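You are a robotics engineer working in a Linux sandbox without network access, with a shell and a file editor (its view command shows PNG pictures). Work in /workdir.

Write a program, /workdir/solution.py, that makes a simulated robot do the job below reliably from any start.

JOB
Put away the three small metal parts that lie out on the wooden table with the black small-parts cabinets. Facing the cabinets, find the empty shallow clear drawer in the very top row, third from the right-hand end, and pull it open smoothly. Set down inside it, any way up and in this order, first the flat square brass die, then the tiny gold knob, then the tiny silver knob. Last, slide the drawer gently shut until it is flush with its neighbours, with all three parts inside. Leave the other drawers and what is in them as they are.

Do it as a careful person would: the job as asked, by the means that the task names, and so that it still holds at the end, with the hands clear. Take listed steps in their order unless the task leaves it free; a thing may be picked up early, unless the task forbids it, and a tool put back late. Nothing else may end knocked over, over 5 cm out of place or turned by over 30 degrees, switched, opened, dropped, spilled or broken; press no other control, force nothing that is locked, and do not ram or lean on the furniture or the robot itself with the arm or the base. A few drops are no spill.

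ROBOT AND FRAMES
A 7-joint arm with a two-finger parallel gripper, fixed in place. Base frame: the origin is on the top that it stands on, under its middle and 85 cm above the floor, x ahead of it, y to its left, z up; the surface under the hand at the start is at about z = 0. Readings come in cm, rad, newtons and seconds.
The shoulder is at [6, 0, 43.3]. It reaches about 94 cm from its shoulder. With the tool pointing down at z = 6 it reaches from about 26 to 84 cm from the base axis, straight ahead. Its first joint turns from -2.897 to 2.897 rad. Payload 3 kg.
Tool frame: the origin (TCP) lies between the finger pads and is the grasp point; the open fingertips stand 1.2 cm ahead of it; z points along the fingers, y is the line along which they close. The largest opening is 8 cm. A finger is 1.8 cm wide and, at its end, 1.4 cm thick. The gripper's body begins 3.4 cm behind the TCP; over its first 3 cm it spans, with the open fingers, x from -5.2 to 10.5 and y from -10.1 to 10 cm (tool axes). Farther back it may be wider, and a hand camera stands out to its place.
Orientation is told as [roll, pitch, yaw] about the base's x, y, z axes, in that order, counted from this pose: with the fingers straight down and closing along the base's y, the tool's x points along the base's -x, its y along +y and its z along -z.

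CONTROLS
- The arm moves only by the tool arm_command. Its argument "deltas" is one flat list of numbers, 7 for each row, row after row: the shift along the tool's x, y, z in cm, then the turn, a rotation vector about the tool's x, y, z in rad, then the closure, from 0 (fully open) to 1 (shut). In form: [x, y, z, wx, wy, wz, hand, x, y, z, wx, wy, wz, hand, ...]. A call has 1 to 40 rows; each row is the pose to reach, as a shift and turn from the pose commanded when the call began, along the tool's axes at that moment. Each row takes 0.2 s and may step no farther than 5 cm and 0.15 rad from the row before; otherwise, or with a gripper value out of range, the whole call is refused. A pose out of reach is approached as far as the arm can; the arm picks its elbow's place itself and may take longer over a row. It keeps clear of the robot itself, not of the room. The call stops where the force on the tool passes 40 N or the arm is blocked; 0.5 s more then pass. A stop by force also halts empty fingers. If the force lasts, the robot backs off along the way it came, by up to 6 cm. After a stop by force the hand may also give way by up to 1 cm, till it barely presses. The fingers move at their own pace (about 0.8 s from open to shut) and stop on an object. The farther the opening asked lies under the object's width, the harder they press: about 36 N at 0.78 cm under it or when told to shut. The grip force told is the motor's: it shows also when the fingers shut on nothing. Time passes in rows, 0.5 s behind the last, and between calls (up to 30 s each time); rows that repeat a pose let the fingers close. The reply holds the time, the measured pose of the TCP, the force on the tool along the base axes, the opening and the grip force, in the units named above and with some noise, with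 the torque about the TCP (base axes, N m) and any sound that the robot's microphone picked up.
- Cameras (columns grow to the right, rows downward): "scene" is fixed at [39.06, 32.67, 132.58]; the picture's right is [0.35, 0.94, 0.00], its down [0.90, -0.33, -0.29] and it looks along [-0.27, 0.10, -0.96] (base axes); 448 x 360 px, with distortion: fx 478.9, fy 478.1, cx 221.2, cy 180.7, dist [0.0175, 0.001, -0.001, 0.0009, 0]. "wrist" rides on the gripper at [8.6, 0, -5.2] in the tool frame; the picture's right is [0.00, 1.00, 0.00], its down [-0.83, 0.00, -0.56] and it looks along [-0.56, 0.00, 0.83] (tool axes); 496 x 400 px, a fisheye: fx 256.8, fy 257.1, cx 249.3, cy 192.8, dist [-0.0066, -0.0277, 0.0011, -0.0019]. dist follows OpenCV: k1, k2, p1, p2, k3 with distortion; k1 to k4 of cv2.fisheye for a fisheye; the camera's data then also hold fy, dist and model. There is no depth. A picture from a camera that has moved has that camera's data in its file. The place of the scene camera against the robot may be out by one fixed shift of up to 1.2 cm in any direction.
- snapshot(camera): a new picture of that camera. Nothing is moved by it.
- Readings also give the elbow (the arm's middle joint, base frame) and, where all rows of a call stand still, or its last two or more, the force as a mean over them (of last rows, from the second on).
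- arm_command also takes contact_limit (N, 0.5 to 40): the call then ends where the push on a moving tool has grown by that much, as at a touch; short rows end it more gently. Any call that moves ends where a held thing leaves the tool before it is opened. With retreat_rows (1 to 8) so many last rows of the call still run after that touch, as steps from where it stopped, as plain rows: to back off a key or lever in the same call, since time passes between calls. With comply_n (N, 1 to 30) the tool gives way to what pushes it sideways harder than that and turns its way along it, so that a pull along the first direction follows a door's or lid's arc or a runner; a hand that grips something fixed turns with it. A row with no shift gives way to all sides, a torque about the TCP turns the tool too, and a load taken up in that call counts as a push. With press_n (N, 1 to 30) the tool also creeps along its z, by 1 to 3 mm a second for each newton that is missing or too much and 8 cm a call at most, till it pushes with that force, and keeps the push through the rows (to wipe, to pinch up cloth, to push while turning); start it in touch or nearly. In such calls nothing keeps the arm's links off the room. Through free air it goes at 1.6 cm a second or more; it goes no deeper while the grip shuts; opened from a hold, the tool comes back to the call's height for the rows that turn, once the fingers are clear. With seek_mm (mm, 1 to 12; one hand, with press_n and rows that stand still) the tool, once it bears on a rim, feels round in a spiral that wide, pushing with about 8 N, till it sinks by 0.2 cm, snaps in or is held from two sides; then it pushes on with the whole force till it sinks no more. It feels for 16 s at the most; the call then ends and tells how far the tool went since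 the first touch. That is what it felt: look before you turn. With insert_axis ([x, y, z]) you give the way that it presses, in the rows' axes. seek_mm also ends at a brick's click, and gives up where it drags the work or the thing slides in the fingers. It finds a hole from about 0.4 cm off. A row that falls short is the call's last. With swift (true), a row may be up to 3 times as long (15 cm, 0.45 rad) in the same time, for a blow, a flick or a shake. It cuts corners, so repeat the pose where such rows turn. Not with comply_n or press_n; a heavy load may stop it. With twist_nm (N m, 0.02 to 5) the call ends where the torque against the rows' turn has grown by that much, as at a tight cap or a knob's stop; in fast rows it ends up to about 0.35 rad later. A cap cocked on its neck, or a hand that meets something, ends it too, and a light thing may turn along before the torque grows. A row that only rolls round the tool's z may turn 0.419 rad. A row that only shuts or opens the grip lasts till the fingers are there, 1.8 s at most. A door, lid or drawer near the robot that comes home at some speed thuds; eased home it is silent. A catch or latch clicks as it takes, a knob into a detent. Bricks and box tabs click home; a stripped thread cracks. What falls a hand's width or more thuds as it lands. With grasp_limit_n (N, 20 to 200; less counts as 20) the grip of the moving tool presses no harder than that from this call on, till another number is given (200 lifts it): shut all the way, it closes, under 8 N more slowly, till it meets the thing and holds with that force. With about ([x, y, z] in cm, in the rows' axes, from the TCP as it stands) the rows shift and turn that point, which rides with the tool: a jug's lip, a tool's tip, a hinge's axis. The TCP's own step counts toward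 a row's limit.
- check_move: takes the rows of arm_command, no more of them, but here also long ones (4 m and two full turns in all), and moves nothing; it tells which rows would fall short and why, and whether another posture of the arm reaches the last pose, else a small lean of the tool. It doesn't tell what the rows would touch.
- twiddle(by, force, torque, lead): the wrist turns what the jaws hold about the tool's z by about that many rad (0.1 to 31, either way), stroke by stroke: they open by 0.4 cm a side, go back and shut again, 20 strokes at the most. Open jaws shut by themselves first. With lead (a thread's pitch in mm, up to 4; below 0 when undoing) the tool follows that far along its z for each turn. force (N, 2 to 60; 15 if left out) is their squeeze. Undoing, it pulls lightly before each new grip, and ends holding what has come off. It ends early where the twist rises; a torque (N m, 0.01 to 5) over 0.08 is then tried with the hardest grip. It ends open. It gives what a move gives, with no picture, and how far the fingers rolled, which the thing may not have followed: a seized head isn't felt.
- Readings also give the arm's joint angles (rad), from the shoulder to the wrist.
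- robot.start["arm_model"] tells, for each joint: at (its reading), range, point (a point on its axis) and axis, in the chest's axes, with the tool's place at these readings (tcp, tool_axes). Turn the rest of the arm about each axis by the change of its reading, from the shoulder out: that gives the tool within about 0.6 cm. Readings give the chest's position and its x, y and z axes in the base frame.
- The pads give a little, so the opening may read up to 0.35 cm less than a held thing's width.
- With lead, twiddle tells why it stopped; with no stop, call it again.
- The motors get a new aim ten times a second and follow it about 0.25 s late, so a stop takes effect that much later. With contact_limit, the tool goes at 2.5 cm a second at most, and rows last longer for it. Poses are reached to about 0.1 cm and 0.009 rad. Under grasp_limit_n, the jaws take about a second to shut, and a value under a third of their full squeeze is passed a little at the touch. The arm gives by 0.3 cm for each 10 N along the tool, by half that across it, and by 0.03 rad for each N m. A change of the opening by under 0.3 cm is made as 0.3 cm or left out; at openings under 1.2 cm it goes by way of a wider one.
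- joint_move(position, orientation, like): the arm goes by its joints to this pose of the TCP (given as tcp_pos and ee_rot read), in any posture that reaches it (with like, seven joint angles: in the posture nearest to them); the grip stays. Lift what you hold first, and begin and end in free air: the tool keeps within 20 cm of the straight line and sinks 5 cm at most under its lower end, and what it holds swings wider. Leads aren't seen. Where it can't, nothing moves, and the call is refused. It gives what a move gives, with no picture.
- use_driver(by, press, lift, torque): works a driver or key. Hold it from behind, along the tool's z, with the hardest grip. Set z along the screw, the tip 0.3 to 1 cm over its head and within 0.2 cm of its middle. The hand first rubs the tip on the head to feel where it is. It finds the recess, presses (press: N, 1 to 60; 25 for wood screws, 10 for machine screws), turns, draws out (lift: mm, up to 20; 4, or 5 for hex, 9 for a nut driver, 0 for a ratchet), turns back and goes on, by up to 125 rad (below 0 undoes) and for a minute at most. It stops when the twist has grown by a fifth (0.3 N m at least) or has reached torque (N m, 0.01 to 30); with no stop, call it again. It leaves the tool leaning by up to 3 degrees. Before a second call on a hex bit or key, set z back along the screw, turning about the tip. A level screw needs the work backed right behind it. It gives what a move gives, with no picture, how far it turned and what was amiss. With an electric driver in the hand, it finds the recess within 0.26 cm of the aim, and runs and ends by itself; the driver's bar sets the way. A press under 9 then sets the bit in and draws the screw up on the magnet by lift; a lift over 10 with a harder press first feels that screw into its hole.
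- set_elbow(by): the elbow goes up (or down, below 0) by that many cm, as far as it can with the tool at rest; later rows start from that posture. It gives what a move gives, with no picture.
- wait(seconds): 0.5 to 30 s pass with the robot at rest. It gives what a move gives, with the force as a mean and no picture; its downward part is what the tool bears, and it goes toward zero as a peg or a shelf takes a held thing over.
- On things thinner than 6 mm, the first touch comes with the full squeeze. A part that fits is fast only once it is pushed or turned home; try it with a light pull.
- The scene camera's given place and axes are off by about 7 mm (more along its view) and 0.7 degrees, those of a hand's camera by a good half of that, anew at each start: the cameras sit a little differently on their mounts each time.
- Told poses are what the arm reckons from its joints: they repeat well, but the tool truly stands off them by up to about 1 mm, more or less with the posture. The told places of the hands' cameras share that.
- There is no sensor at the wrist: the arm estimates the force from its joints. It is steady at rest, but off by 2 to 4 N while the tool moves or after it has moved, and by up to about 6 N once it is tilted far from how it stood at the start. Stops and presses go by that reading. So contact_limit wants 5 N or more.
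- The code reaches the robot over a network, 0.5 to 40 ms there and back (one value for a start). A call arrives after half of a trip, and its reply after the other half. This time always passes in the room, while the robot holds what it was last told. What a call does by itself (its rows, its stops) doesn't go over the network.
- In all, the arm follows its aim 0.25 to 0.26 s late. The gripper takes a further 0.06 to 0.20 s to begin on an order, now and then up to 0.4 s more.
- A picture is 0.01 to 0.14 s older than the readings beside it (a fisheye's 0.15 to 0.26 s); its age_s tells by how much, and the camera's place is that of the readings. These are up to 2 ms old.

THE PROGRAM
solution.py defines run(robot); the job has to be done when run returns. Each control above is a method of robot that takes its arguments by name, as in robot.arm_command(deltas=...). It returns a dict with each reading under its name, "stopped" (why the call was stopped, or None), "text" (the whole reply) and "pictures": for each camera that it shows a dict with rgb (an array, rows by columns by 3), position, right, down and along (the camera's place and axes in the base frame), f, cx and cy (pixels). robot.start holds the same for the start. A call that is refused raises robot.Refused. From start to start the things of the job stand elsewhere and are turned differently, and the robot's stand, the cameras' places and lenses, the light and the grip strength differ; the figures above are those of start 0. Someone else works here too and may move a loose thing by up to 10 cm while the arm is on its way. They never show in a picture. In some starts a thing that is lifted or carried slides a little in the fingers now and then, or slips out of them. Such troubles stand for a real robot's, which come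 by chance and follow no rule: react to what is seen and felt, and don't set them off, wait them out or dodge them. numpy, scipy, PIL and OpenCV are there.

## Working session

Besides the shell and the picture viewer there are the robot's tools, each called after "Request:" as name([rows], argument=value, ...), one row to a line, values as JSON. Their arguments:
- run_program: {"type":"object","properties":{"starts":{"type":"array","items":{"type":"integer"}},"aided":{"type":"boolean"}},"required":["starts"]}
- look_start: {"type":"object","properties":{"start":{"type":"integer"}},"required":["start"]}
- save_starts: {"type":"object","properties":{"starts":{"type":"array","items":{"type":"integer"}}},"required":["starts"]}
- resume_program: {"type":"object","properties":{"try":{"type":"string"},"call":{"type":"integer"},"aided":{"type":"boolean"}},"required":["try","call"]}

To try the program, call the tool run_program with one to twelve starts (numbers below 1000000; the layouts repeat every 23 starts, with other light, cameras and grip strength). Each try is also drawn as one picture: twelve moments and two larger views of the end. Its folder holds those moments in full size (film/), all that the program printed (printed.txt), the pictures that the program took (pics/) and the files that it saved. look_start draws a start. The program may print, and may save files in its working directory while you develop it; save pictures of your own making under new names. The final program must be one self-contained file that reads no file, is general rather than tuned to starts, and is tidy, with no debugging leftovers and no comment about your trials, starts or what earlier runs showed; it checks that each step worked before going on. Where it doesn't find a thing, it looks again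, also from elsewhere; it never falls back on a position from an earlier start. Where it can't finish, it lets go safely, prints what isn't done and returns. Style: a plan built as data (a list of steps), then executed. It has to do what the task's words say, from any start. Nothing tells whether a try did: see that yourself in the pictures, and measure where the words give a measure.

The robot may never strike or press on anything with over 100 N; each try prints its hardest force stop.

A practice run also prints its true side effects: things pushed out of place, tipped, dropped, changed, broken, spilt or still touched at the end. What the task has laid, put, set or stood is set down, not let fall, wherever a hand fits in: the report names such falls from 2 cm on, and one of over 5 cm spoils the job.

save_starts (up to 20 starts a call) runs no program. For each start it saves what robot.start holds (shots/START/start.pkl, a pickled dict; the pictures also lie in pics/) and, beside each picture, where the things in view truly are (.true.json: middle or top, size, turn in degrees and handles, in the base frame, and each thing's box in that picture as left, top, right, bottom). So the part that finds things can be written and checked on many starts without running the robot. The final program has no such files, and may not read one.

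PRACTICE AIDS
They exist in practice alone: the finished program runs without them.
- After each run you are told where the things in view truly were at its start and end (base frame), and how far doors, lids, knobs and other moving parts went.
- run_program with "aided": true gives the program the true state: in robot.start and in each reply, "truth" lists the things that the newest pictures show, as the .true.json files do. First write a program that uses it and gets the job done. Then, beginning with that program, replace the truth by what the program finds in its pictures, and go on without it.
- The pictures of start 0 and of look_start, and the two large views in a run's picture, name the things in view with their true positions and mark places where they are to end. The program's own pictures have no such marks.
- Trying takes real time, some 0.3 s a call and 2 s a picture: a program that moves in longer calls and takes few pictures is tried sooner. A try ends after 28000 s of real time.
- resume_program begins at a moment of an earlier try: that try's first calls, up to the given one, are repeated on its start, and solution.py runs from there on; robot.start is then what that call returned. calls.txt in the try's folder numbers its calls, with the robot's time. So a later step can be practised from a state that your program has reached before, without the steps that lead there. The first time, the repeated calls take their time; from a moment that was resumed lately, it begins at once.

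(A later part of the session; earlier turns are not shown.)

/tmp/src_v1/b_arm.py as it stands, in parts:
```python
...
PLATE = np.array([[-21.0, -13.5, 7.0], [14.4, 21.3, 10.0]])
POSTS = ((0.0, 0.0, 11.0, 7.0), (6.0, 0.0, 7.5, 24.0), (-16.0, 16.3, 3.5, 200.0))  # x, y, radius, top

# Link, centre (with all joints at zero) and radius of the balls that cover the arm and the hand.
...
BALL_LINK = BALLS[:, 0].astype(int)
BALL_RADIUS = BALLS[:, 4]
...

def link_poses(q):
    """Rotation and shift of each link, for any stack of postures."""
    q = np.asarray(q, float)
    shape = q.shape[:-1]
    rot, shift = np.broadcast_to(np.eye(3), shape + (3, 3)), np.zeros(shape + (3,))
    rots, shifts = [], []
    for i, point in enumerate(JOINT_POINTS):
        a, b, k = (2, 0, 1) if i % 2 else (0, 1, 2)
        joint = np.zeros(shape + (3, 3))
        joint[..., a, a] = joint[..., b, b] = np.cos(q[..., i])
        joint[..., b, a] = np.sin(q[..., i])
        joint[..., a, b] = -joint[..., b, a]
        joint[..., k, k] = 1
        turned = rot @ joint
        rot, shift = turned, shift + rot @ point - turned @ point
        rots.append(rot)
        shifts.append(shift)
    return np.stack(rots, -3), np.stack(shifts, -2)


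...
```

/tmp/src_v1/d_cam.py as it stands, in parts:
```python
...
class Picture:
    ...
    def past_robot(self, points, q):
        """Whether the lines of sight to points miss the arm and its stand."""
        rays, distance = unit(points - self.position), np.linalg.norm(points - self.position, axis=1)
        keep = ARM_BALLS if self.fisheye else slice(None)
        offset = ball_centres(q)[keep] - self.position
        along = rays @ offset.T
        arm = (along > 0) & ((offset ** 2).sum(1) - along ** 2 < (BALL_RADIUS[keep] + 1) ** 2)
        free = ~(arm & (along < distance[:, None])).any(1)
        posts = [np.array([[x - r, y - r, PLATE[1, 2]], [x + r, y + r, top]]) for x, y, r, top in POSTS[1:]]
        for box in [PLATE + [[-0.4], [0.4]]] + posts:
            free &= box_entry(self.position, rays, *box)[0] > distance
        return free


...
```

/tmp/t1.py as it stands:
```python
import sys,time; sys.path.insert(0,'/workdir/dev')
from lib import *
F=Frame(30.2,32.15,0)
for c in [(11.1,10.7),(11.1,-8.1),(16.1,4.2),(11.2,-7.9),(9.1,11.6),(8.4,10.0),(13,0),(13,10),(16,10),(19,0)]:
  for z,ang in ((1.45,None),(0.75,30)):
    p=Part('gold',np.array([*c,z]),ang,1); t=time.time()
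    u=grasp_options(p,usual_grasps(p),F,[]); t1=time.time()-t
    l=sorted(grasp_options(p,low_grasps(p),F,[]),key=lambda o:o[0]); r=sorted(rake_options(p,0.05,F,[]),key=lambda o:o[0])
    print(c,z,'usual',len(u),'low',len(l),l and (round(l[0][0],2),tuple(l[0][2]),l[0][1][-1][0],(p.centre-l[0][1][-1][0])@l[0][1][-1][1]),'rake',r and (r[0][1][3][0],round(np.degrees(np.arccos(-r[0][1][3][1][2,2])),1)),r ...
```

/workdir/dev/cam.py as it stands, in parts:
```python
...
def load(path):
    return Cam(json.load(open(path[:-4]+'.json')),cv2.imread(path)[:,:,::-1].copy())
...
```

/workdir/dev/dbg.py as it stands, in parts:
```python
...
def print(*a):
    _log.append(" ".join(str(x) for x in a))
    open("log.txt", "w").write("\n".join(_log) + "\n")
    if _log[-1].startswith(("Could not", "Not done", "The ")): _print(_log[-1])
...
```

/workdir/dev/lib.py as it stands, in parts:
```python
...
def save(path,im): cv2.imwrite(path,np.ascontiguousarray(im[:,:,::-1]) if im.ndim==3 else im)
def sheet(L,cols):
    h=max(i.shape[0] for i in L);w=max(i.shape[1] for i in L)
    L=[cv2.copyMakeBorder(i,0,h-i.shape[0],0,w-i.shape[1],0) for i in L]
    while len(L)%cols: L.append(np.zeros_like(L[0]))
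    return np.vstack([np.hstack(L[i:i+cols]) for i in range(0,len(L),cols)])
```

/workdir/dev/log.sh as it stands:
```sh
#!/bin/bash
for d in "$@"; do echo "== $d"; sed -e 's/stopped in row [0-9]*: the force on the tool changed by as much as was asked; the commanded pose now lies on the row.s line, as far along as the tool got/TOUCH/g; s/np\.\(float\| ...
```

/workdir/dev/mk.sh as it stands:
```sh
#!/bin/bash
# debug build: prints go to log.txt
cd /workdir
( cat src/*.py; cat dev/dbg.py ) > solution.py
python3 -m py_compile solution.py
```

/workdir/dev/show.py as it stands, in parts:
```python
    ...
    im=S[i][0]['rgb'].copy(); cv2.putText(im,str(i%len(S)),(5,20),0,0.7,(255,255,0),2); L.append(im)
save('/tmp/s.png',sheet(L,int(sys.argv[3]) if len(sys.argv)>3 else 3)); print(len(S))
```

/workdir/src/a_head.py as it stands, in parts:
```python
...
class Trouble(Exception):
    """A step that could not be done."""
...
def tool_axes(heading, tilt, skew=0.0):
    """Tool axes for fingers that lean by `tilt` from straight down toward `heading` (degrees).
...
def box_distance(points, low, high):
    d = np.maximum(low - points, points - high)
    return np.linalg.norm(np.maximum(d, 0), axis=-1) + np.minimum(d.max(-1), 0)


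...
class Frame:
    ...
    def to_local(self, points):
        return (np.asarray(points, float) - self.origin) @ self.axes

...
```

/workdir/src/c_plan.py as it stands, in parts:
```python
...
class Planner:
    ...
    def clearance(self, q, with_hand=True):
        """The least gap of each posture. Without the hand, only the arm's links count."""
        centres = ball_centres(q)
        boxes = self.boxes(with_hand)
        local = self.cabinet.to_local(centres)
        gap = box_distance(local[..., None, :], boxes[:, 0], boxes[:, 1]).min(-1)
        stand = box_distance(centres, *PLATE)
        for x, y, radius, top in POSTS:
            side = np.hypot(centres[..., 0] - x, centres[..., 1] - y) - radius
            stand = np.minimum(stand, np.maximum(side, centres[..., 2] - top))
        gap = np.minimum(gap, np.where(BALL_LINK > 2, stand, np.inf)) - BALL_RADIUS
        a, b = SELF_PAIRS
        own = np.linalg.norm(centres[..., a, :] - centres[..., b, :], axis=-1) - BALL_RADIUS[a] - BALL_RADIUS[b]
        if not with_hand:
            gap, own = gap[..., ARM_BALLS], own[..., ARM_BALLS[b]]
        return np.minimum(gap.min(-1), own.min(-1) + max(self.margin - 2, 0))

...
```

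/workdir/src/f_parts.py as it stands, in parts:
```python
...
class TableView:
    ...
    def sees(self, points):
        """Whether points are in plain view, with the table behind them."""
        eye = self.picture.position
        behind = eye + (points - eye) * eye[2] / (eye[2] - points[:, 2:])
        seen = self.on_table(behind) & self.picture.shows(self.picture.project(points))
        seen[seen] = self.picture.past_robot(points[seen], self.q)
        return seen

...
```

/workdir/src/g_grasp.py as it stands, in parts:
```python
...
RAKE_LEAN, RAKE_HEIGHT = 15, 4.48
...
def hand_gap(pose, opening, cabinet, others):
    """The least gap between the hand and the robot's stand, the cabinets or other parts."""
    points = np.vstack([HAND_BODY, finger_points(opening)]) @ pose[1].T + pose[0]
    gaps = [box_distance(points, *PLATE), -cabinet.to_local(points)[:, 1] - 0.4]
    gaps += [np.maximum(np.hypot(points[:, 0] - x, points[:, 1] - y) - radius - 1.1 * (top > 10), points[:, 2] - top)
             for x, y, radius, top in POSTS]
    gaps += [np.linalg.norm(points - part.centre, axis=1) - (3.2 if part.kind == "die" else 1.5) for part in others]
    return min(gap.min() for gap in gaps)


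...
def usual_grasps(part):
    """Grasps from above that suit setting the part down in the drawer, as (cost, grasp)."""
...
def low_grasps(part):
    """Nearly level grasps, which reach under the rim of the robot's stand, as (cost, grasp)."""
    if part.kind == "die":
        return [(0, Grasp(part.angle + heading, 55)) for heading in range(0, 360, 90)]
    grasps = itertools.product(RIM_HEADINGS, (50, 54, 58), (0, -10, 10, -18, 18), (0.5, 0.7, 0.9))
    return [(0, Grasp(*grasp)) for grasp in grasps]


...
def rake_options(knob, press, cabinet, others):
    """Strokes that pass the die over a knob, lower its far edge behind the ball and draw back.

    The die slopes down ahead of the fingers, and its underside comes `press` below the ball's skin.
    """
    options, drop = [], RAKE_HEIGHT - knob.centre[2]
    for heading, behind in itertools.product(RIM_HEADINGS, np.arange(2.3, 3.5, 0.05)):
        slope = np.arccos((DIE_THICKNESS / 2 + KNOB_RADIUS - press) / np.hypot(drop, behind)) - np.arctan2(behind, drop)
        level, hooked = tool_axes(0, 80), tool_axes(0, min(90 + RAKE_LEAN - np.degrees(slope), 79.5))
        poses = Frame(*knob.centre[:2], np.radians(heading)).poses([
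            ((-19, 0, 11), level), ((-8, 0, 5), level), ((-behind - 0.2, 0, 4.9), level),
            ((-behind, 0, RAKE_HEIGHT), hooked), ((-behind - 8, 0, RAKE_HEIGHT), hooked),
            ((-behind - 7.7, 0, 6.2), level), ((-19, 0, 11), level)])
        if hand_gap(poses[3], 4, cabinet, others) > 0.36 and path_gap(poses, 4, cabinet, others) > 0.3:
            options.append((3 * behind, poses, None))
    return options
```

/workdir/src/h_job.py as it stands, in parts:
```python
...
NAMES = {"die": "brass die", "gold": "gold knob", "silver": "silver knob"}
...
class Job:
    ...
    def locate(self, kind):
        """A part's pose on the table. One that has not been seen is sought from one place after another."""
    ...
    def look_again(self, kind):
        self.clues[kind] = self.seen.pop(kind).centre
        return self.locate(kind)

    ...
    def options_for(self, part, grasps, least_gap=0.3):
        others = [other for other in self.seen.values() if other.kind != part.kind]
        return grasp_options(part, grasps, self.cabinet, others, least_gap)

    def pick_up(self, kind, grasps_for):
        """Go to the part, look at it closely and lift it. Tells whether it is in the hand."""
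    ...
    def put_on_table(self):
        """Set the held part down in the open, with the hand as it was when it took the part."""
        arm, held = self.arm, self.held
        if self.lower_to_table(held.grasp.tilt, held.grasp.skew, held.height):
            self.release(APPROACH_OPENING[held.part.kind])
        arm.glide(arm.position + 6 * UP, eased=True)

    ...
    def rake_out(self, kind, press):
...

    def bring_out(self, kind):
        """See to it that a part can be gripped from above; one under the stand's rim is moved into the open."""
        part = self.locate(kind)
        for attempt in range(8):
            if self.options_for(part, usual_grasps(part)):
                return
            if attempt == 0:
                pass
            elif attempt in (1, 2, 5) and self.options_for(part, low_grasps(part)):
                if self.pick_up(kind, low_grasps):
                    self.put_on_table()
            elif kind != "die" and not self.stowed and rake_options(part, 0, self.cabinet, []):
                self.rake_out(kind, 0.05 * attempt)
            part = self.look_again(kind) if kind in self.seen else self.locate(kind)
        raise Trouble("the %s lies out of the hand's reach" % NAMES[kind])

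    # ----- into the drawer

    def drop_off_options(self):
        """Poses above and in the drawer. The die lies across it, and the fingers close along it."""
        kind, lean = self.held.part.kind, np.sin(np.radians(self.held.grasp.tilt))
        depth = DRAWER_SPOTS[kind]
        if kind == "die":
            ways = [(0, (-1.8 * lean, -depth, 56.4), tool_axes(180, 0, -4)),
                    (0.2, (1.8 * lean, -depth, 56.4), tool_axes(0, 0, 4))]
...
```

```bash
cd /workdir; cat > dev/ed.py <<'E'
def sub(f,a,b):
    f='/workdir/src/'+f; s=open(f).read(); assert s.count(a)==1,(f,a,s.count(a)); open(f,'w').write(s.replace(a,b))
E
python3 - <<'E'
import sys; sys.path.insert(0,'dev')
from ed import sub
sub('b_arm.py','''POSTS = ((0.0, 0.0, 11.0, 7.0), (6.0, 0.0, 7.5, 24.0), (-16.0, 16.3, 3.5, 200.0))  # x, y, radius, top
''','''POSTS = ((0, 0, 11, 0, 7), (6, 0, 8.6, 10, 24), (-16, 16.3, 3.5, 10, 200))  # x, y, radius, foot, top
''')
sub('b_arm.py','''def link_poses(q):''','''def stand_distance(points):
    """Distance to the robot's stand: its plate, the pedestal, the arm's foot and the mast."""
    x, y, z = np.moveaxis(points, -1, 0)
    return np.min([box_distance(points, *PLATE)]
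                  + [np.max([np.hypot(x - px, y - py) - radius, foot - z, z - top], 0)
                     for px, py, radius, foot, top in POSTS], 0)


def link_poses(q):''')
sub('c_plan.py','''        stand = box_distance(centres, *PLATE)
        for x, y, radius, top in POSTS:
            side = np.hypot(centres[..., 0] - x, centres[..., 1] - y) - radius
            stand = np.minimum(stand, np.maximum(side, centres[..., 2] - top))
        gap = np.minimum(gap, np.where(BALL_LINK > 2, stand, np.inf)) - BALL_RADIUS
''','''        gap = np.minimum(gap, np.where(BALL_LINK > 2, stand_distance(centres), np.inf)) - BALL_RADIUS
''')
sub('d_cam.py','''[np.array([[x - r, y - r, PLATE[1, 2]], [x + r, y + r, top]]) for x, y, r, top in POSTS[1:]]''','''[np.array([[x - r, y - r, foot], [x + r, y + r, top]]) for x, y, r, foot, top in POSTS[1:]]''')
sub('g_grasp.py','''    gaps = [box_distance(points, *PLATE), -cabinet.to_local(points)[:, 1] - 0.4]
    gaps += [np.maximum(np.hypot(points[:, 0] - x, points[:, 1] - y) - radius - 1.1 * (top > 10), points[:, 2] - top)
             for x, y, radius, top in POSTS]
''','''    gaps = [stand_distance(points), -cabinet.to_local(points)[:, 1] - 0.4]
''')
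sub('g_grasp.py',"(50, 54, 58), (0, -10, 10, -18, 18)","(50, 54, 56), (0, -10, 10, -15, 15)")
E
python3 /tmp/t1.py
```

```text
(11.1, 10.7) 1.45 usual 0 low 11 (np.float64(0.67), (180, 56, 0, 0.5), array([11.51, 10.7 ,  1.99]), array([-0.21, -0.  ,  0.64])) rake (array([13.4 , 10.7 ,  4.48]), np.float64(72.2)) 0.03 0.31
(11.1, 10.7) 0.75 usual 0 low 3 (np.float64(1.35), (180, 54, 0, 0.5), array([11.5 , 10.7 ,  1.75]), array([-0.57, -0.  ,  0.92])) rake (array([13.4 , 10.7 ,  4.48]), np.float64(63.9)) 0.01 0.22
(11.1, -8.1) 1.45 usual 0 low 1 (np.float64(2.13), (180, 56, -15, 0.9), array([11.82, -8.33,  2.3 ]), array([-0.3 , -0.05,  1.1 ])) rake (array([13.4 , -8.1 ,  4.48]), np.float64(72.2)) 0.03 0.37
(11.1, -8.1) 0.75 usual 0 low 0 [] rake (array([13.4 , -8.1 ,  4.48]), np.float64(63.9)) 0.01 0.27
(16.1, 4.2) 1.45 usual 0 low 20 (np.float64(0.41), (180, 56, 10, 0.5), array([16.51,  4.29,  2.18]), array([-0.38,  0.04,  0.75])) rake (array([18.4 ,  4.2 ,  4.48]), np.float64(72.2)) 0.03 0.36
(16.1, 4.2) 0.75 usual 0 low 3 (np.float64(1.9), (180, 54, 10, 0.5), array([16.5 ,  4.29,  2.  ]), array([-0.78,  0.1 ,  1.06])) rake (array([18.4 ,  4.2 ,  4.48]), np.float64(63.9)) 0.01 0.25
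(11.2, -7.9) 1.45 usual 0 low 2 (np.float64(1.76), (180, 54, -15, 0.9), array([11.9 , -8.13,  2.15]), array([-0.15, -0.03,  1.01])) rake (array([13.5 , -7.9 ,  4.48]), np.float64(72.2)) 0.04 0.44
(11.2, -7.9) 0.75 usual 0 low 0 [] rake (array([13.5 , -7.9 ,  4.48]), np.float64(63.9)) 0.01 0.33
(9.1, 11.6) 1.45 usual 0 low 0 [] rake (array([11.8 , 11.6 ,  4.48]), np.float64(75.4)) 0.03 0.28
(9.1, 11.6) 0.75 usual 0 low 0 [] rake (array([12.1 , 11.6 ,  4.48]), np.float64(69.6)) 0.01 0.16
(8.4, 10.0) 1.45 usual 0 low 0 [] rake (array([11.65, 10.  ,  4.48]), np.float64(79.0)) 0.03 0.19
(8.4, 10.0) 0.75 usual 0 low 0 [] rake (array([11.9 , 10.  ,  4.48]), np.float64(72.9)) 0.01 0.07
(13, 0) 1.45 usual 0 low 0 [] rake (array([15.3 , -0.  ,  4.48]), np.float64(72.2)) 0.04 0.35
(13, 0) 0.75 usual 0 low 0 [] rake (array([15.3 , -0.  ,  4.48]), np.float64(63.9)) 0.01 0.26
(13, 10) 1.45 usual 0 low 34 (np.float64(0.15), (180, 56, 0, 0.5), array([13.41, 10.  ,  1.99]), array([-0.21, -0.  ,  0.64])) rake (array([15.3 , 10.  ,  4.48]), np.float64(72.2)) 0.03 0.43
(13, 10) 0.75 usual 0 low 7 (np.float64(0.92), (180, 54, 0, 0.5), array([13.4 , 10.  ,  1.75]), array([-0.57, -0.  ,  0.92])) rake (array([15.3 , 10.  ,  4.48]), np.float64(63.9)) 0.01 0.27
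(16, 10) 1.45 usual 4 low 45 (0.0, (180, 50, 0, 0.7), array([16.54, 10.  ,  1.9 ]), array([-0. , -0. ,  0.7])) rake (array([18.3 , 10.  ,  4.48]), np.float64(72.2)) 0.04 0.45
(16, 10) 0.75 usual 0 low 7 (np.float64(0.67), (180, 54, 0, 0.5), array([16.4 , 10.  ,  1.75]), array([-0.57, -0.  ,  0.92])) rake (array([18.3 , 10.  ,  4.48]), np.float64(63.9)) 0.01 0.28
(19, 0) 1.45 usual 3 low 45 (0.0, (180, 50, 0, 0.5), array([19.38, -0.  ,  1.77]), array([ 0. , -0. ,  0.5])) rake (array([21.3 , -0.  ,  4.48]), np.float64(72.2)) 0.04 0.47
(19, 0) 0.75 usual 1 low 7 (np.float64(0.64), (180, 50, 0, 0.5), array([19.38, -0.  ,  1.71]), array([-0.49, -0.  ,  0.91])) rake (array([21.3 , -0.  ,  4.48]), np.float64(63.9)) 0.01 0.22
```

```bash
cd /workdir; python3 - <<'E'
import sys; sys.path.insert(0,'dev')
from ed import sub
s=open('src/h_job.py').read()
a=s.index('    def bring_out(self, kind):'); b=s.index('    # ----- into the drawer')
s=s[:a]+'''    def within_reach(self, part):
        return bool(self.options_for(part, usual_grasps(part)))

    def bring_out(self, kind):
        """See to it that a part can be gripped from above; one under the stand's rim is moved into the open."""
        pinches = strokes = 0
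        while not (self.within_reach(self.locate(kind)) or self.within_reach(self.look_again(kind))):
            part = self.seen[kind]
            if pinches < 2 and self.options_for(part, low_grasps(part)):
                pinches += 1
                if self.pick_up(kind, low_grasps):
                    self.put_on_table()
            elif strokes < 4 and kind != "die" and not self.stowed and rake_options(part, 0, self.cabinet, []):
                strokes += 1
                self.rake_out(kind, 0.08 * strokes - 0.04)
            else:
                raise Trouble("the %s lies out of the hand's reach" % NAMES[kind])

'''+s[b:]
open('src/h_job.py','w').write(s)
sub('g_grasp.py','np.arange(2.3, 3.5, 0.05)','np.arange(2.3, 3.9, 0.05)')
sub('g_grasp.py','''        level, hooked = tool_axes(0, 80), tool_axes(0, min(90 + RAKE_LEAN - np.degrees(slope), 79.5))
''','''        level, hooked = tool_axes(0, 80), tool_axes(0, min(90 + RAKE_LEAN - np.degrees(slope), 79.6 - 14 * press))
''')
E
dev/mk.sh
```

```text
(no output)
```

Request:
run_program(starts=[6,7,20])

```text
start 6: the program ran to its end; ended at 240 s after 142 calls; force stops 0; side effects: none; picture: runs/026_start6/film.png
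truly, at the start (base frame, cm): third top second small parts cabinet drawer middle [30.2, 39.5, 54.9], slid to 0.0 (shut 0.0, open 12.5); brass die middle [20.9, -5.5, 0.6], turned 18.0 degrees; lid knob middle [39.7, 11.7, 1.1], turned -146.0 degrees; lid knob middle [11.1, 10.7, 1.1], turned 69.0 degrees; third top third small parts cabinet drawer middle [39.9, 39.5, 54.9], slid to 0.0 (shut 0.0, open 12.5); third top right small parts cabinet drawer middle [49.6, 39.5, 54.9], slid to 0.0 (shut 0.0, open 12.5); third second third small parts cabinet drawer middle [39.9, 39.5, 47.6], slid to 0.0 (shut 0.0, open 12.5); third second second small parts cabinet drawer middle [30.2, 39.5, 47.6], slid to 0.0 (shut 0.0, open 12.5); third top left small parts cabinet drawer middle [20.5, 39.5, 54.9], slid to 0.0 (shut 0.0, open 12.5); third second right small parts cabinet drawer middle [49.6, 39.5, 47.6], slid to 0.0 (shut 0.0, open 12.5); third second left small parts cabinet drawer middle [20.5, 39.5, 47.6], slid to 0.0 (shut 0.0, open 12.5); third third third small parts cabinet drawer middle [39.9, 39.5, 40.3], slid to 0.0 (shut 0.0, open 12.5); third third second small parts cabinet drawer middle [30.2, 39.5, 40.3], slid to 0.0 (shut 0.0, open 12.5); third third right small parts cabinet drawer middle [49.6, 39.5, 40.3], slid to 0.0 (shut 0.0, open 12.5); third third left small parts cabinet drawer middle [20.5, 39.5, 40.3], slid to 0.0 (shut 0.0, open 12.5); third bottom third small parts cabinet drawer middle [39.9, 39.5, 33.0], slid to 0.0 (shut 0.0, open 12.5)
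truly, at the end (base frame, cm): third top second small parts cabinet drawer middle [30.2, 39.5, 54.9], slid to 0.0 (shut 0.0, open 12.5); lid knob middle [30.3, 34.8, 54.3], turned -53.0 degrees; third top third small parts cabinet drawer middle [39.9, 39.5, 54.9], slid to 0.0 (shut 0.0, open 12.5); third top left small parts cabinet drawer middle [20.5, 39.5, 54.9], slid to 0.0 (shut 0.0, open 12.5); third second second small parts cabinet drawer middle [30.2, 39.5, 47.6], slid to 0.0 (shut 0.0, open 12.5); third second third small parts cabinet drawer middle [39.9, 39.5, 47.6], slid to 0.0 (shut 0.0, open 12.5); third second left small parts cabinet drawer middle [20.5, 39.5, 47.6], slid to 0.0 (shut 0.0, open 12.5); third top right small parts cabinet drawer middle [49.6, 39.5, 54.9], slid to 0.0 (shut 0.0, open 12.5); third third second small parts cabinet drawer middle [30.2, 39.5, 40.3], slid to 0.0 (shut 0.0, open 12.5); third third third small parts cabinet drawer middle [39.9, 39.5, 40.3], slid to 0.0 (shut 0.0, open 12.5); third third left small parts cabinet drawer middle [20.5, 39.5, 40.3], slid to 0.0 (shut 0.0, open 12.5); third second right small parts cabinet drawer middle [49.6, 39.5, 47.6], slid to 0.0 (shut 0.0, open 12.5); fourth top right small parts cabinet drawer middle [4.6, 39.5, 54.9], slid to 0.0 (shut 0.0, open 12.5); third third right small parts cabinet drawer middle [49.6, 39.5, 40.3], slid to 0.0 (shut 0.0, open 12.5); third bottom second small parts cabinet drawer middle [30.2, 39.5, 33.0], slid to 0.0 (shut 0.0, open 12.5); fourth second right small parts cabinet drawer middle [4.6, 39.5, 47.6], slid to 0.0 (shut 0.0, open 12.5)
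truly, parts that move: third top second small parts cabinet drawer slides from 0 (shut) to 125 (open) mm: 0 at the start, 0 to 122.2 on the way, 0 at the end; third top third small parts cabinet drawer slides from 0 (shut) to 125 (open) mm: 0 at the start, 0 to 0 on the way, 0 at the end; third top right small parts cabinet drawer slides from 0 (shut) to 125 (open) mm: 0 at the start, 0 to 0 on the way, 0 at the end; third second third small parts cabinet drawer slides from 0 (shut) to 125 (open) mm: 0 at the start, 0 to 0 on the way, 0 at the end; third second second small parts cabinet drawer slides from 0 (shut) to 125 (open) mm: 0 at the start, 0 to 0 on the way, 0 at the end; third top left small parts cabinet drawer slides from 0 (shut) to 125 (open) mm: 0 at the start, 0 to 0 on the way, 0 at the end; third second right small parts cabinet drawer slides from 0 (shut) to 125 (open) mm: 0 at the start, 0 to 0 on the way, 0 at the end; third second left small parts cabinet drawer slides from 0 (shut) to 125 (open) mm: 0 at the start, 0 to 0 on the way, 0 at the end
The three parts are in the drawer, and it is shut.

start 7: the program ran to its end; ended at 281 s after 174 calls; force stops 0; side effects: none; picture: runs/026_start7/film.png
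truly, at the start (base frame, cm): third top second small parts cabinet drawer middle [30.2, 39.5, 54.9], slid to 0.0 (shut 0.0, open 12.5); brass die middle [37.0, 8.9, 0.6], turned 156.0 degrees; lid knob middle [11.1, -8.1, 1.1], turned 27.0 degrees; lid knob middle [16.1, 4.2, 1.1], turned 61.0 degrees; third top left small parts cabinet drawer middle [20.5, 39.5, 54.9], slid to 0.0 (shut 0.0, open 12.5); fourth top right small parts cabinet drawer middle [4.6, 39.5, 54.9], slid to 0.0 (shut 0.0, open 12.5); third second left small parts cabinet drawer middle [20.5, 39.5, 47.6], slid to 0.0 (shut 0.0, open 12.5); third top third small parts cabinet drawer middle [39.9, 39.5, 54.9], slid to 0.0 (shut 0.0, open 12.5); fourth top third small parts cabinet drawer middle [-5.1, 39.5, 54.9], slid to 0.0 (shut 0.0, open 12.5); third second second small parts cabinet drawer middle [30.2, 39.5, 47.6], slid to 0.0 (shut 0.0, open 12.5); fourth second right small parts cabinet drawer middle [4.6, 39.5, 47.6], slid to 0.0 (shut 0.0, open 12.5); third third left small parts cabinet drawer middle [20.5, 39.5, 40.3], slid to 0.0 (shut 0.0, open 12.5); third second third small parts cabinet drawer middle [39.9, 39.5, 47.6], slid to 0.0 (shut 0.0, open 12.5); fourth second third small parts cabinet drawer middle [-5.1, 39.5, 47.6], slid to 0.0 (shut 0.0, open 12.5); third third second small parts cabinet drawer middle [30.2, 39.5, 40.3], slid to 0.0 (shut 0.0, open 12.5); fourth third right small parts cabinet drawer middle [4.6, 39.5, 40.3], slid to 0.0 (shut 0.0, open 12.5)
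truly, at the end (base frame, cm): third top second small parts cabinet drawer middle [30.2, 39.5, 54.9], slid to -0.0 (shut 0.0, open 12.5); lid knob middle [30.1, 34.4, 54.3], turned 114.0 degrees; third top third small parts cabinet drawer middle [39.9, 39.5, 54.9], slid to 0.0 (shut 0.0, open 12.5); third top left small parts cabinet drawer middle [20.5, 39.5, 54.9], slid to 0.0 (shut 0.0, open 12.5); third second second small parts cabinet drawer middle [30.2, 39.5, 47.6], slid to 0.0 (shut 0.0, open 12.5); third second third small parts cabinet drawer middle [39.9, 39.5, 47.6], slid to 0.0 (shut 0.0, open 12.5); third second left small parts cabinet drawer middle [20.5, 39.5, 47.6], slid to 0.0 (shut 0.0, open 12.5); third top right small parts cabinet drawer middle [49.6, 39.5, 54.9], slid to 0.0 (shut 0.0, open 12.5); third third second small parts cabinet drawer middle [30.2, 39.5, 40.3], slid to 0.0 (shut 0.0, open 12.5); third third third small parts cabinet drawer middle [39.9, 39.5, 40.3], slid to 0.0 (shut 0.0, open 12.5); third third left small parts cabinet drawer middle [20.5, 39.5, 40.3], slid to 0.0 (shut 0.0, open 12.5); third second right small parts cabinet drawer middle [49.6, 39.5, 47.6], slid to 0.0 (shut 0.0, open 12.5); fourth top right small parts cabinet drawer middle [4.6, 39.5, 54.9], slid to 0.0 (shut 0.0, open 12.5); third bottom second small parts cabinet drawer middle [30.2, 39.5, 33.0], slid to 0.0 (shut 0.0, open 12.5); third third right small parts cabinet drawer middle [49.6, 39.5, 40.3], slid to 0.0 (shut 0.0, open 12.5); fourth second right small parts cabinet drawer middle [4.6, 39.5, 47.6], slid to 0.0 (shut 0.0, open 12.5)
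truly, parts that move: third top second small parts cabinet drawer slides from 0 (shut) to 125 (open) mm: 0 at the start, 0 to 123.4 on the way, -0 at the end; third top left small parts cabinet drawer slides from 0 (shut) to 125 (open) mm: 0 at the start, 0 to 0 on the way, 0 at the end; fourth top right small parts cabinet drawer slides from 0 (shut) to 125 (open) mm: 0 at the start, 0 to 0 on the way, 0 at the end; third second left small parts cabinet drawer slides from 0 (shut) to 125 (open) mm: 0 at the start, 0 to 0 on the way, 0 at the end; third top third small parts cabinet drawer slides from 0 (shut) to 125 (open) mm: 0 at the start, 0 to 0 on the way, 0 at the end; fourth top third small parts cabinet drawer slides from 0 (shut) to 125 (open) mm: 0 at the start, 0 to 0 on the way, 0 at the end; third second second small parts cabinet drawer slides from 0 (shut) to 125 (open) mm: 0 at the start, 0 to 0 on the way, 0 at the end; fourth second right small parts cabinet drawer slides from 0 (shut) to 125 (open) mm: 0 at the start, 0 to 0 on the way, 0 at the end
The three parts are in the drawer, and it is shut.

start 20: the program ran to its end; ended at 341 s after 296 calls; force stops 0; side effects: none; picture: runs/026_start20/film.png
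truly, at the start (base frame, cm): third top second small parts cabinet drawer middle [30.2, 39.5, 54.9], slid to 0.0 (shut 0.0, open 12.5); brass die middle [29.4, -2.2, 0.6], turned 44.0 degrees; lid knob middle [54.1, 11.9, 1.1], turned 64.0 degrees; fourth top right small parts cabinet drawer middle [4.6, 39.5, 54.9], slid to 0.0 (shut 0.0, open 12.5); third top left small parts cabinet drawer middle [20.5, 39.5, 54.9], slid to 0.0 (shut 0.0, open 12.5); fourth top third small parts cabinet drawer middle [-5.1, 39.5, 54.9], slid to 0.0 (shut 0.0, open 12.5); fourth second right small parts cabinet drawer middle [4.6, 39.5, 47.6], slid to 0.0 (shut 0.0, open 12.5); third second left small parts cabinet drawer middle [20.5, 39.5, 47.6], slid to 0.0 (shut 0.0, open 12.5); fourth second third small parts cabinet drawer middle [-5.1, 39.5, 47.6], slid to 0.0 (shut 0.0, open 12.5); fourth top second small parts cabinet drawer middle [-14.8, 39.5, 54.9], slid to 0.0 (shut 0.0, open 12.5); fourth third right small parts cabinet drawer middle [4.6, 39.5, 40.3], slid to 0.0 (shut 0.0, open 12.5); third second second small parts cabinet drawer middle [30.2, 39.5, 47.6], slid to 0.0 (shut 0.0, open 12.5); fourth second second small parts cabinet drawer middle [-14.8, 39.5, 47.6], slid to 0.0 (shut 0.0, open 12.5); third third left small parts cabinet drawer middle [20.5, 39.5, 40.3], slid to 0.0 (shut 0.0, open 12.5); fourth third third small parts cabinet drawer middle [-5.1, 39.5, 40.3], slid to 0.0 (shut 0.0, open 12.5); third top third small parts cabinet drawer middle [39.9, 39.5, 54.9], slid to 0.0 (shut 0.0, open 12.5)
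truly, at the end (base frame, cm): third top second small parts cabinet drawer middle [30.2, 27.2, 54.9], slid to 12.23 (shut 0.0, open 12.5); brass die middle [38.2, 11.1, 2.0], turned -175.0 degrees; third top second small parts cabinet drawer inside top [30.2, 27.4, 53.2], turned 0.0 degrees; lid knob middle [8.4, 10.0, 1.1], turned 174.0 degrees; lid knob middle [54.1, 11.9, 1.1], turned 64.0 degrees; third third small parts cabinet drawer middle [39.9, 39.5, 10.2], slid to 0.0 (shut 0.0, open 12.5); third second small parts cabinet drawer middle [30.2, 39.5, 10.2], slid to 0.0 (shut 0.0, open 12.5); top third small parts cabinet drawer middle [39.9, 39.5, 24.8], slid to 0.0 (shut 0.0, open 12.5); second right small parts cabinet drawer middle [49.6, 39.5, 17.5], slid to 0.0 (shut 0.0, open 12.5); bottom third small parts cabinet drawer middle [39.9, 39.5, 2.9], slid to 0.0 (shut 0.0, open 12.5); third right small parts cabinet drawer middle [49.6, 39.5, 10.2], slid to 0.0 (shut 0.0, open 12.5); top second small parts cabinet drawer middle [30.2, 39.5, 24.8], slid to 0.0 (shut 0.0, open 12.5); box hinge leaf middle [39.9, 39.0, 1.2], turned to 0.0 degrees (shut 0.0, open 150.0); box hinge middle [39.9, 40.0, 1.5], turned 180.0 degrees; bottom second small parts cabinet drawer middle [30.2, 39.5, 2.9], slid to 0.0 (shut 0.0, open 12.5); top right small parts cabinet drawer middle [49.6, 39.5, 24.8], slid to 0.0 (shut 0.0, open 12.5)
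truly, parts that move: third top second small parts cabinet drawer slides from 0 (shut) to 125 (open) mm: 0 at the start, 0 to 122.3 on the way, 122.3 at the end; fourth top right small parts cabinet drawer slides from 0 (shut) to 125 (open) mm: 0 at the start, 0 to 0 on the way, 0 at the end; third top left small parts cabinet drawer slides from 0 (shut) to 125 (open) mm: 0 at the start, 0 to 0 on the way, 0 at the end; fourth top third small parts cabinet drawer slides from 0 (shut) to 125 (open) mm: 0 at the start, 0 to 0 on the way, 0 at the end; fourth second right small parts cabinet drawer slides from 0 (shut) to 125 (open) mm: 0 at the start, 0 to 0 on the way, 0 at the end; third second left small parts cabinet drawer slides from 0 (shut) to 125 (open) mm: 0 at the start, 0 to 0 on the way, 0 at the end; fourth second third small parts cabinet drawer slides from 0 (shut) to 125 (open) mm: 0 at the start, 0 to 0 on the way, 0 at the end; fourth top second small parts cabinet drawer slides from 0 (shut) to 125 (open) mm: 0 at the start, 0 to 0 on the way, 0 at the end
Could not put the brass die into the drawer: the brass die is nowhere in sight.
Could not put the brass die into the drawer: the brass die could not be got into the drawer.
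Not done: put the brass die into the drawer; put the gold knob into the drawer; put the silver knob into the drawer; slide the drawer shut.
```

```bash
cd /workdir; dev/log.sh 026_start6 026_start7 026_start20
```

```text
== 026_start6
refit [30.3  32.16  6.28] [ 0.28  0.26  0.84 -0.    0.    0.01] 82
seen {'die': 'die', ([21.07, -5.44,  0.6 ]), angle=(18), score=(0.85)), 'gold': 'gold', ([39.91, 11.67,  1.45]), angle=None, score=(0.82)), 'silver': 'silver', ([11.49, 10.55,  1.45]), angle=None, score=(0.90))}
found 1 'silver', ([11.47, 10.5 ,  1.45]), angle=None, score=(0.95))
close Grasp(heading=180, tilt=54, skew=0, reach=0.5) 'silver', ([11.45, 10.64,  1.45]), angle=None, score=(0.71))
grip 1.36 None [11.86 10.6   1.76] [11.85 10.64  1.75]
lift 1.36 None
lowered [30.67  6.09  1.81] [30.69  6.12  1.76] None
found 1 'silver', ([30.09,  5.97,  1.45]), angle=None, score=(0.68))
refit [30.26 32.13  6.28] [ 0.22  0.14  0.82  0.   -0.    0.01] 95
feel 0.04 TOUCH [-1.1  0.6 -0.5]
tab 5.54 [-6.4  -1.12 -0.1 ] [-0.09 -1.7  56.79]
pulled 5.54 [ 4.69  2.82 -2.8 ] [  0.03 -13.89  56.8 ]
changed False
close Grasp(heading=(198), tilt=45, skew=0, reach=0.5) 'die', ([21.  , -5.51,  0.6 ]), angle=(18), score=(0.89))
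grip 3.98 None [22.39 -5.07  1.8 ] [22.34 -5.08  1.73]
lift 3.98 None
carried 3.98 None
down [-1.27 -5.24 57.14] 3.98 TOUCH [-0.1 -0.4 -0.3]
changed 18.94
close Grasp(heading=(176.49), tilt=18, skew=0, reach=0.5) 'gold', ([39.78, 11.73,  1.45]), angle=None, score=(0.83))
grip 1.39 None [39.9  11.81  1.93] [39.93 11.73  1.93]
lift 1.39 None
carried 1.39 None
down [  0.05 -10.83  55.74] 1.39 None [ 0.9  0.2 -2.5]
changed 2.54
close Grasp(heading=(-143.57), tilt=0, skew=0, reach=0.5) 'silver', ([30.03,  5.96,  1.45]), angle=None, score=(0.67))
grip 1.39 None [30.09  5.94  1.99] [30.03  5.96  1.95]
lift 1.39 None
carried 1.39 None
down [-0.04 -8.51 55.8 ] 1.39 None [1.5 0.1 0.2]
changed 2.37
  ~ 232.8 ['heard: click']
feel -0.00 TOUCH [-1.9 -0.7 -0.8]
The three parts are in the drawer, and it is shut.
== 026_start7
refit [30.22 31.96  6.28] [-0.08 -0.12  1.   -0.   -0.01  0.01] 77
seen {'die': 'die', ([36.94,  8.7 ,  0.6 ]), angle=(66), score=(0.86)), 'gold': 'gold', ([11.32, -8.21,  1.45]), angle=None, score=(0.70)), 'silver': 'silver', ([16.06,  4.06,  1.45]), angle=None, score=(0.81))}
found 2 'gold', ([11.2 , -8.3 ,  1.45]), angle=None, score=(0.71))
close Grasp(heading=180, tilt=56, skew=-10, reach=0.7) 'gold', ([11.16, -8.22,  1.45]), angle=None, score=(0.66))
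grip 1.33 None [11.74 -8.32  2.39] [11.73 -8.34  2.38]
lift 1.33 None
lowered [30.53  1.45  2.4 ] [30.5   1.47  2.39] None
found 1 'gold', ([30.17,  1.92,  1.45]), angle=None, score=(0.83))
found 1 'silver', ([16.18,  3.95,  1.45]), angle=None, score=(0.75))
close Grasp(heading=180, tilt=54, skew=15, reach=0.5) 'silver', ([16.12,  4.11,  1.45]), angle=None, score=(0.71))
grip 1.41 None [16.49  4.19  2.09] [16.51  4.24  2.15]
  ! 88.9 stopped in row 8: the held thing left the tool; the commanded pose is now the measured one [25.94  4.25  5.03] 0.0
lift 0.0 stopped in row 8: the held thing left the tool; the commanded pose is now the measured one
dropped at [25.91  4.24  5.05]
found 1 'silver', ([23.85,  3.4 ,  1.45]), angle=None, score=(0.70))
refit [30.19 31.95  6.28] [-0.15 -0.2   1.01 -0.   -0.01  0.01] 93
feel -0.08 TOUCH [-2.   0.3  2.5]
tab 5.55 [-1.81  0.89  2.4 ] [ 0.   -1.67 56.8 ]
pulled 5.55 [4.   0.02 0.9 ] [  0.08 -13.96  56.82]
changed False
close Grasp(heading=(156), tilt=33, skew=0, reach=0.5) 'die', ([36.94,  8.74,  0.6 ]), angle=(65), score=(0.91))
grip 3.95 None [37.9   8.3   1.71] [37.93  8.28  1.75]
lift 3.95 None
carried 3.95 None
down [-0.98 -5.35 56.43] 3.95 None [-0.3 -0.3 -0.4]
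changed 19.04
close Grasp(heading=(-152.95), tilt=0, skew=0, reach=0.5) 'gold', ([33.06, -3.92,  1.45]), angle=None, score=(0.81))
close Grasp(heading=(171.75), tilt=0, skew=0, reach=0.5) 'gold', ([33.13, -3.91,  1.45]), angle=None, score=(0.69))
grip 1.44 None [33.11 -3.85  2.01] [33.13 -3.91  1.95]
lift 1.44 None
carried 1.44 None
down [  0.   -10.66  55.82] 1.44 None [ 0.1  0.1 -0.1]
changed 2.44
close Grasp(heading=(-169.20), tilt=33, skew=0, reach=0.5) 'silver', ([23.87,  3.59,  1.45]), angle=None, score=(0.64))
grip 1.37 None [24.19  3.62  1.83] [24.13  3.64  1.87]
lift 1.37 None
carried 1.37 None
down [ 0.02 -8.85 55.77] 1.37 None [-0.4  0.1  1.7]
changed 3.08
  ~ 273.3 ['heard: click']
feel -0.03 TOUCH [-1.2  0.   0.3]
The three parts are in the drawer, and it is shut.
== 026_start20
refit [30.02 32.11  6.28] [ 0.05 -0.05  0.74 -0.   -0.   -0.  ] 80
seen {'die': 'die', ([29.26, -2.24,  0.6 ]), angle=(45), score=(0.83)), 'gold': 'gold', ([ 7.4 , 10.15,  0.75]), angle=(340), score=(0.78)), 'silver': 'silver', ([54.01, 11.63,  1.45]), angle=None, score=(0.62))}
found 3 'gold', ([8.4 , 9.68, 1.45]), angle=None, score=(0.76))
close Grasp(heading=(225), tilt=55, skew=0, reach=0.5) 'die', ([29.22, -2.17,  0.6 ]), angle=(45), score=(0.84))
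grip 3.95 None [30.45 -0.93  2.08] [30.38 -1.01  2.07]
lift 3.95 None
  ! 69.6 stopped in row 4: the held thing left the tool; the commanded pose is now the measured one [38.09  8.64  5.38] 2.15
lowered [38.09  8.64  5.38] [38.02  8.63  3.8 ] stopped in row 4: the held thing left the tool; the commanded pose is now the measured one
dropped at [38.09  8.63  5.38]
found 1 'gold', ([39.49, 10.53,  1.45]), angle=None, score=(0.54))
refit [30.02 32.09  6.28] [ 0.04 -0.09  0.74 -0.   -0.   -0.  ] 80
feel -0.00 TOUCH [-0.3 -0.2 -0.3]
tab 5.55 [3.1 1.2 1.2] [ 0.13 -1.65 57.  ]
pulled 5.55 [-3.8 -0.4  0.5] [  0.   -13.84  57.02]
changed False
found faintly 'die', ([37.95, 10.95,  0.6 ]), angle=(85), score=(0.46))
close Grasp(heading=(175), tilt=33, skew=0, reach=0.5) None
found 3 'die', ([36.89,  9.79,  0.6 ]), angle=(2), score=(0.39))
close Grasp(heading=(182), tilt=33, skew=0, reach=0.5) None
Could not put the brass die into the drawer: the brass die is nowhere in sight.
found 2 'die', ([36.9 ,  9.78,  0.6 ]), angle=(4), score=(0.38))
close Grasp(heading=(184), tilt=33, skew=0, reach=0.5) None
found faintly 'die', ([37.97, 10.89,  0.6 ]), angle=(83), score=(0.45))
close Grasp(heading=(173), tilt=33, skew=0, reach=0.5) None
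found 6 'die', ([37.75, 11.49,  0.6 ]), angle=(4), score=(0.44))
close Grasp(heading=(184), tilt=33, skew=0, reach=0.5) 'die', ([38.38, 11.05,  0.6 ]), angle=(0), score=(0.43))
grip 1.2 None [39.43 11.08  1.75] [39.47 11.05  1.75]
lift 6.22 None
found 1 'die', ([38.23, 12.39,  0.6 ]), angle=(86), score=(0.53))
close Grasp(heading=(266), tilt=20, skew=0, reach=0.5) 'die', ([38.38, 12.85,  0.6 ]), angle=(1), score=(0.42))
grip 0.0 None [38.38 13.53  1.66] [38.37 13.53  1.69]
lift 6.2 None
found 1 'die', ([38.04, 12.11,  0.6 ]), angle=(-1), score=(0.60))
close Grasp(heading=(269), tilt=20, skew=0, reach=0.5) 'die', ([38.37, 12.91,  0.6 ]), angle=(1), score=(0.41))
grip 0.0 None [38.31 13.58  1.68] [38.36 13.59  1.69]
lift 6.2 None
found 1 'die', ([38.  , 12.08,  0.6 ]), angle=(-1), score=(0.62))
close Grasp(heading=(269), tilt=20, skew=0, reach=0.5) 'die', ([38.37, 12.91,  0.6 ]), angle=(1), score=(0.42))
grip 0.0 None [38.42 13.54  1.62] [38.36 13.6   1.69]
lift 6.25 None
Could not put the brass die into the drawer: the brass die could not be got into the drawer.
Not done: put the brass die into the drawer; put the gold knob into the drawer; put the silver knob into the drawer; slide the drawer shut.
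```

```bash
cd /workdir; python3 - <<'E'
import sys; sys.path.insert(0,'dev')
from lib import *
L=[]
for r,idx in (('026_start20',(3,4,5,6,7,8,9,10)),('026_start7',(5,6,7,8))):
    S=pickle.load(open(f'runs/{r}/shots.pkl','rb'))
    for i in idx:
        im=S[i][0]['rgb'].copy(); cv2.putText(im,r[-2:]+' '+str(i),(5,20),0,0.7,(255,255,0),2); L.append(im); print(r,i,np.array(S[i][0]['position']))
save('/tmp/s.png',sheet(L,4))
E
```

```text
026_start20 3 [37.75  5.39 36.07]
026_start20 4 [49.8   0.59 30.09]
026_start20 5 [37.74  5.07 36.03]
026_start20 6 [49.87  0.23 30.07]
026_start20 7 [39.77  1.99 19.1 ]
026_start20 8 [38.96  7.71 16.42]
026_start20 9 [37.73  5.09 36.05]
026_start20 10 [29.84 31.06 71.57]
026_start7 5 [38.01  4.72 36.04]
026_start7 6 [50.15 -0.11 30.06]
026_start7 7 [24.2  -9.48 16.76]
026_start7 8 [30.09  1.85 28.04]
```

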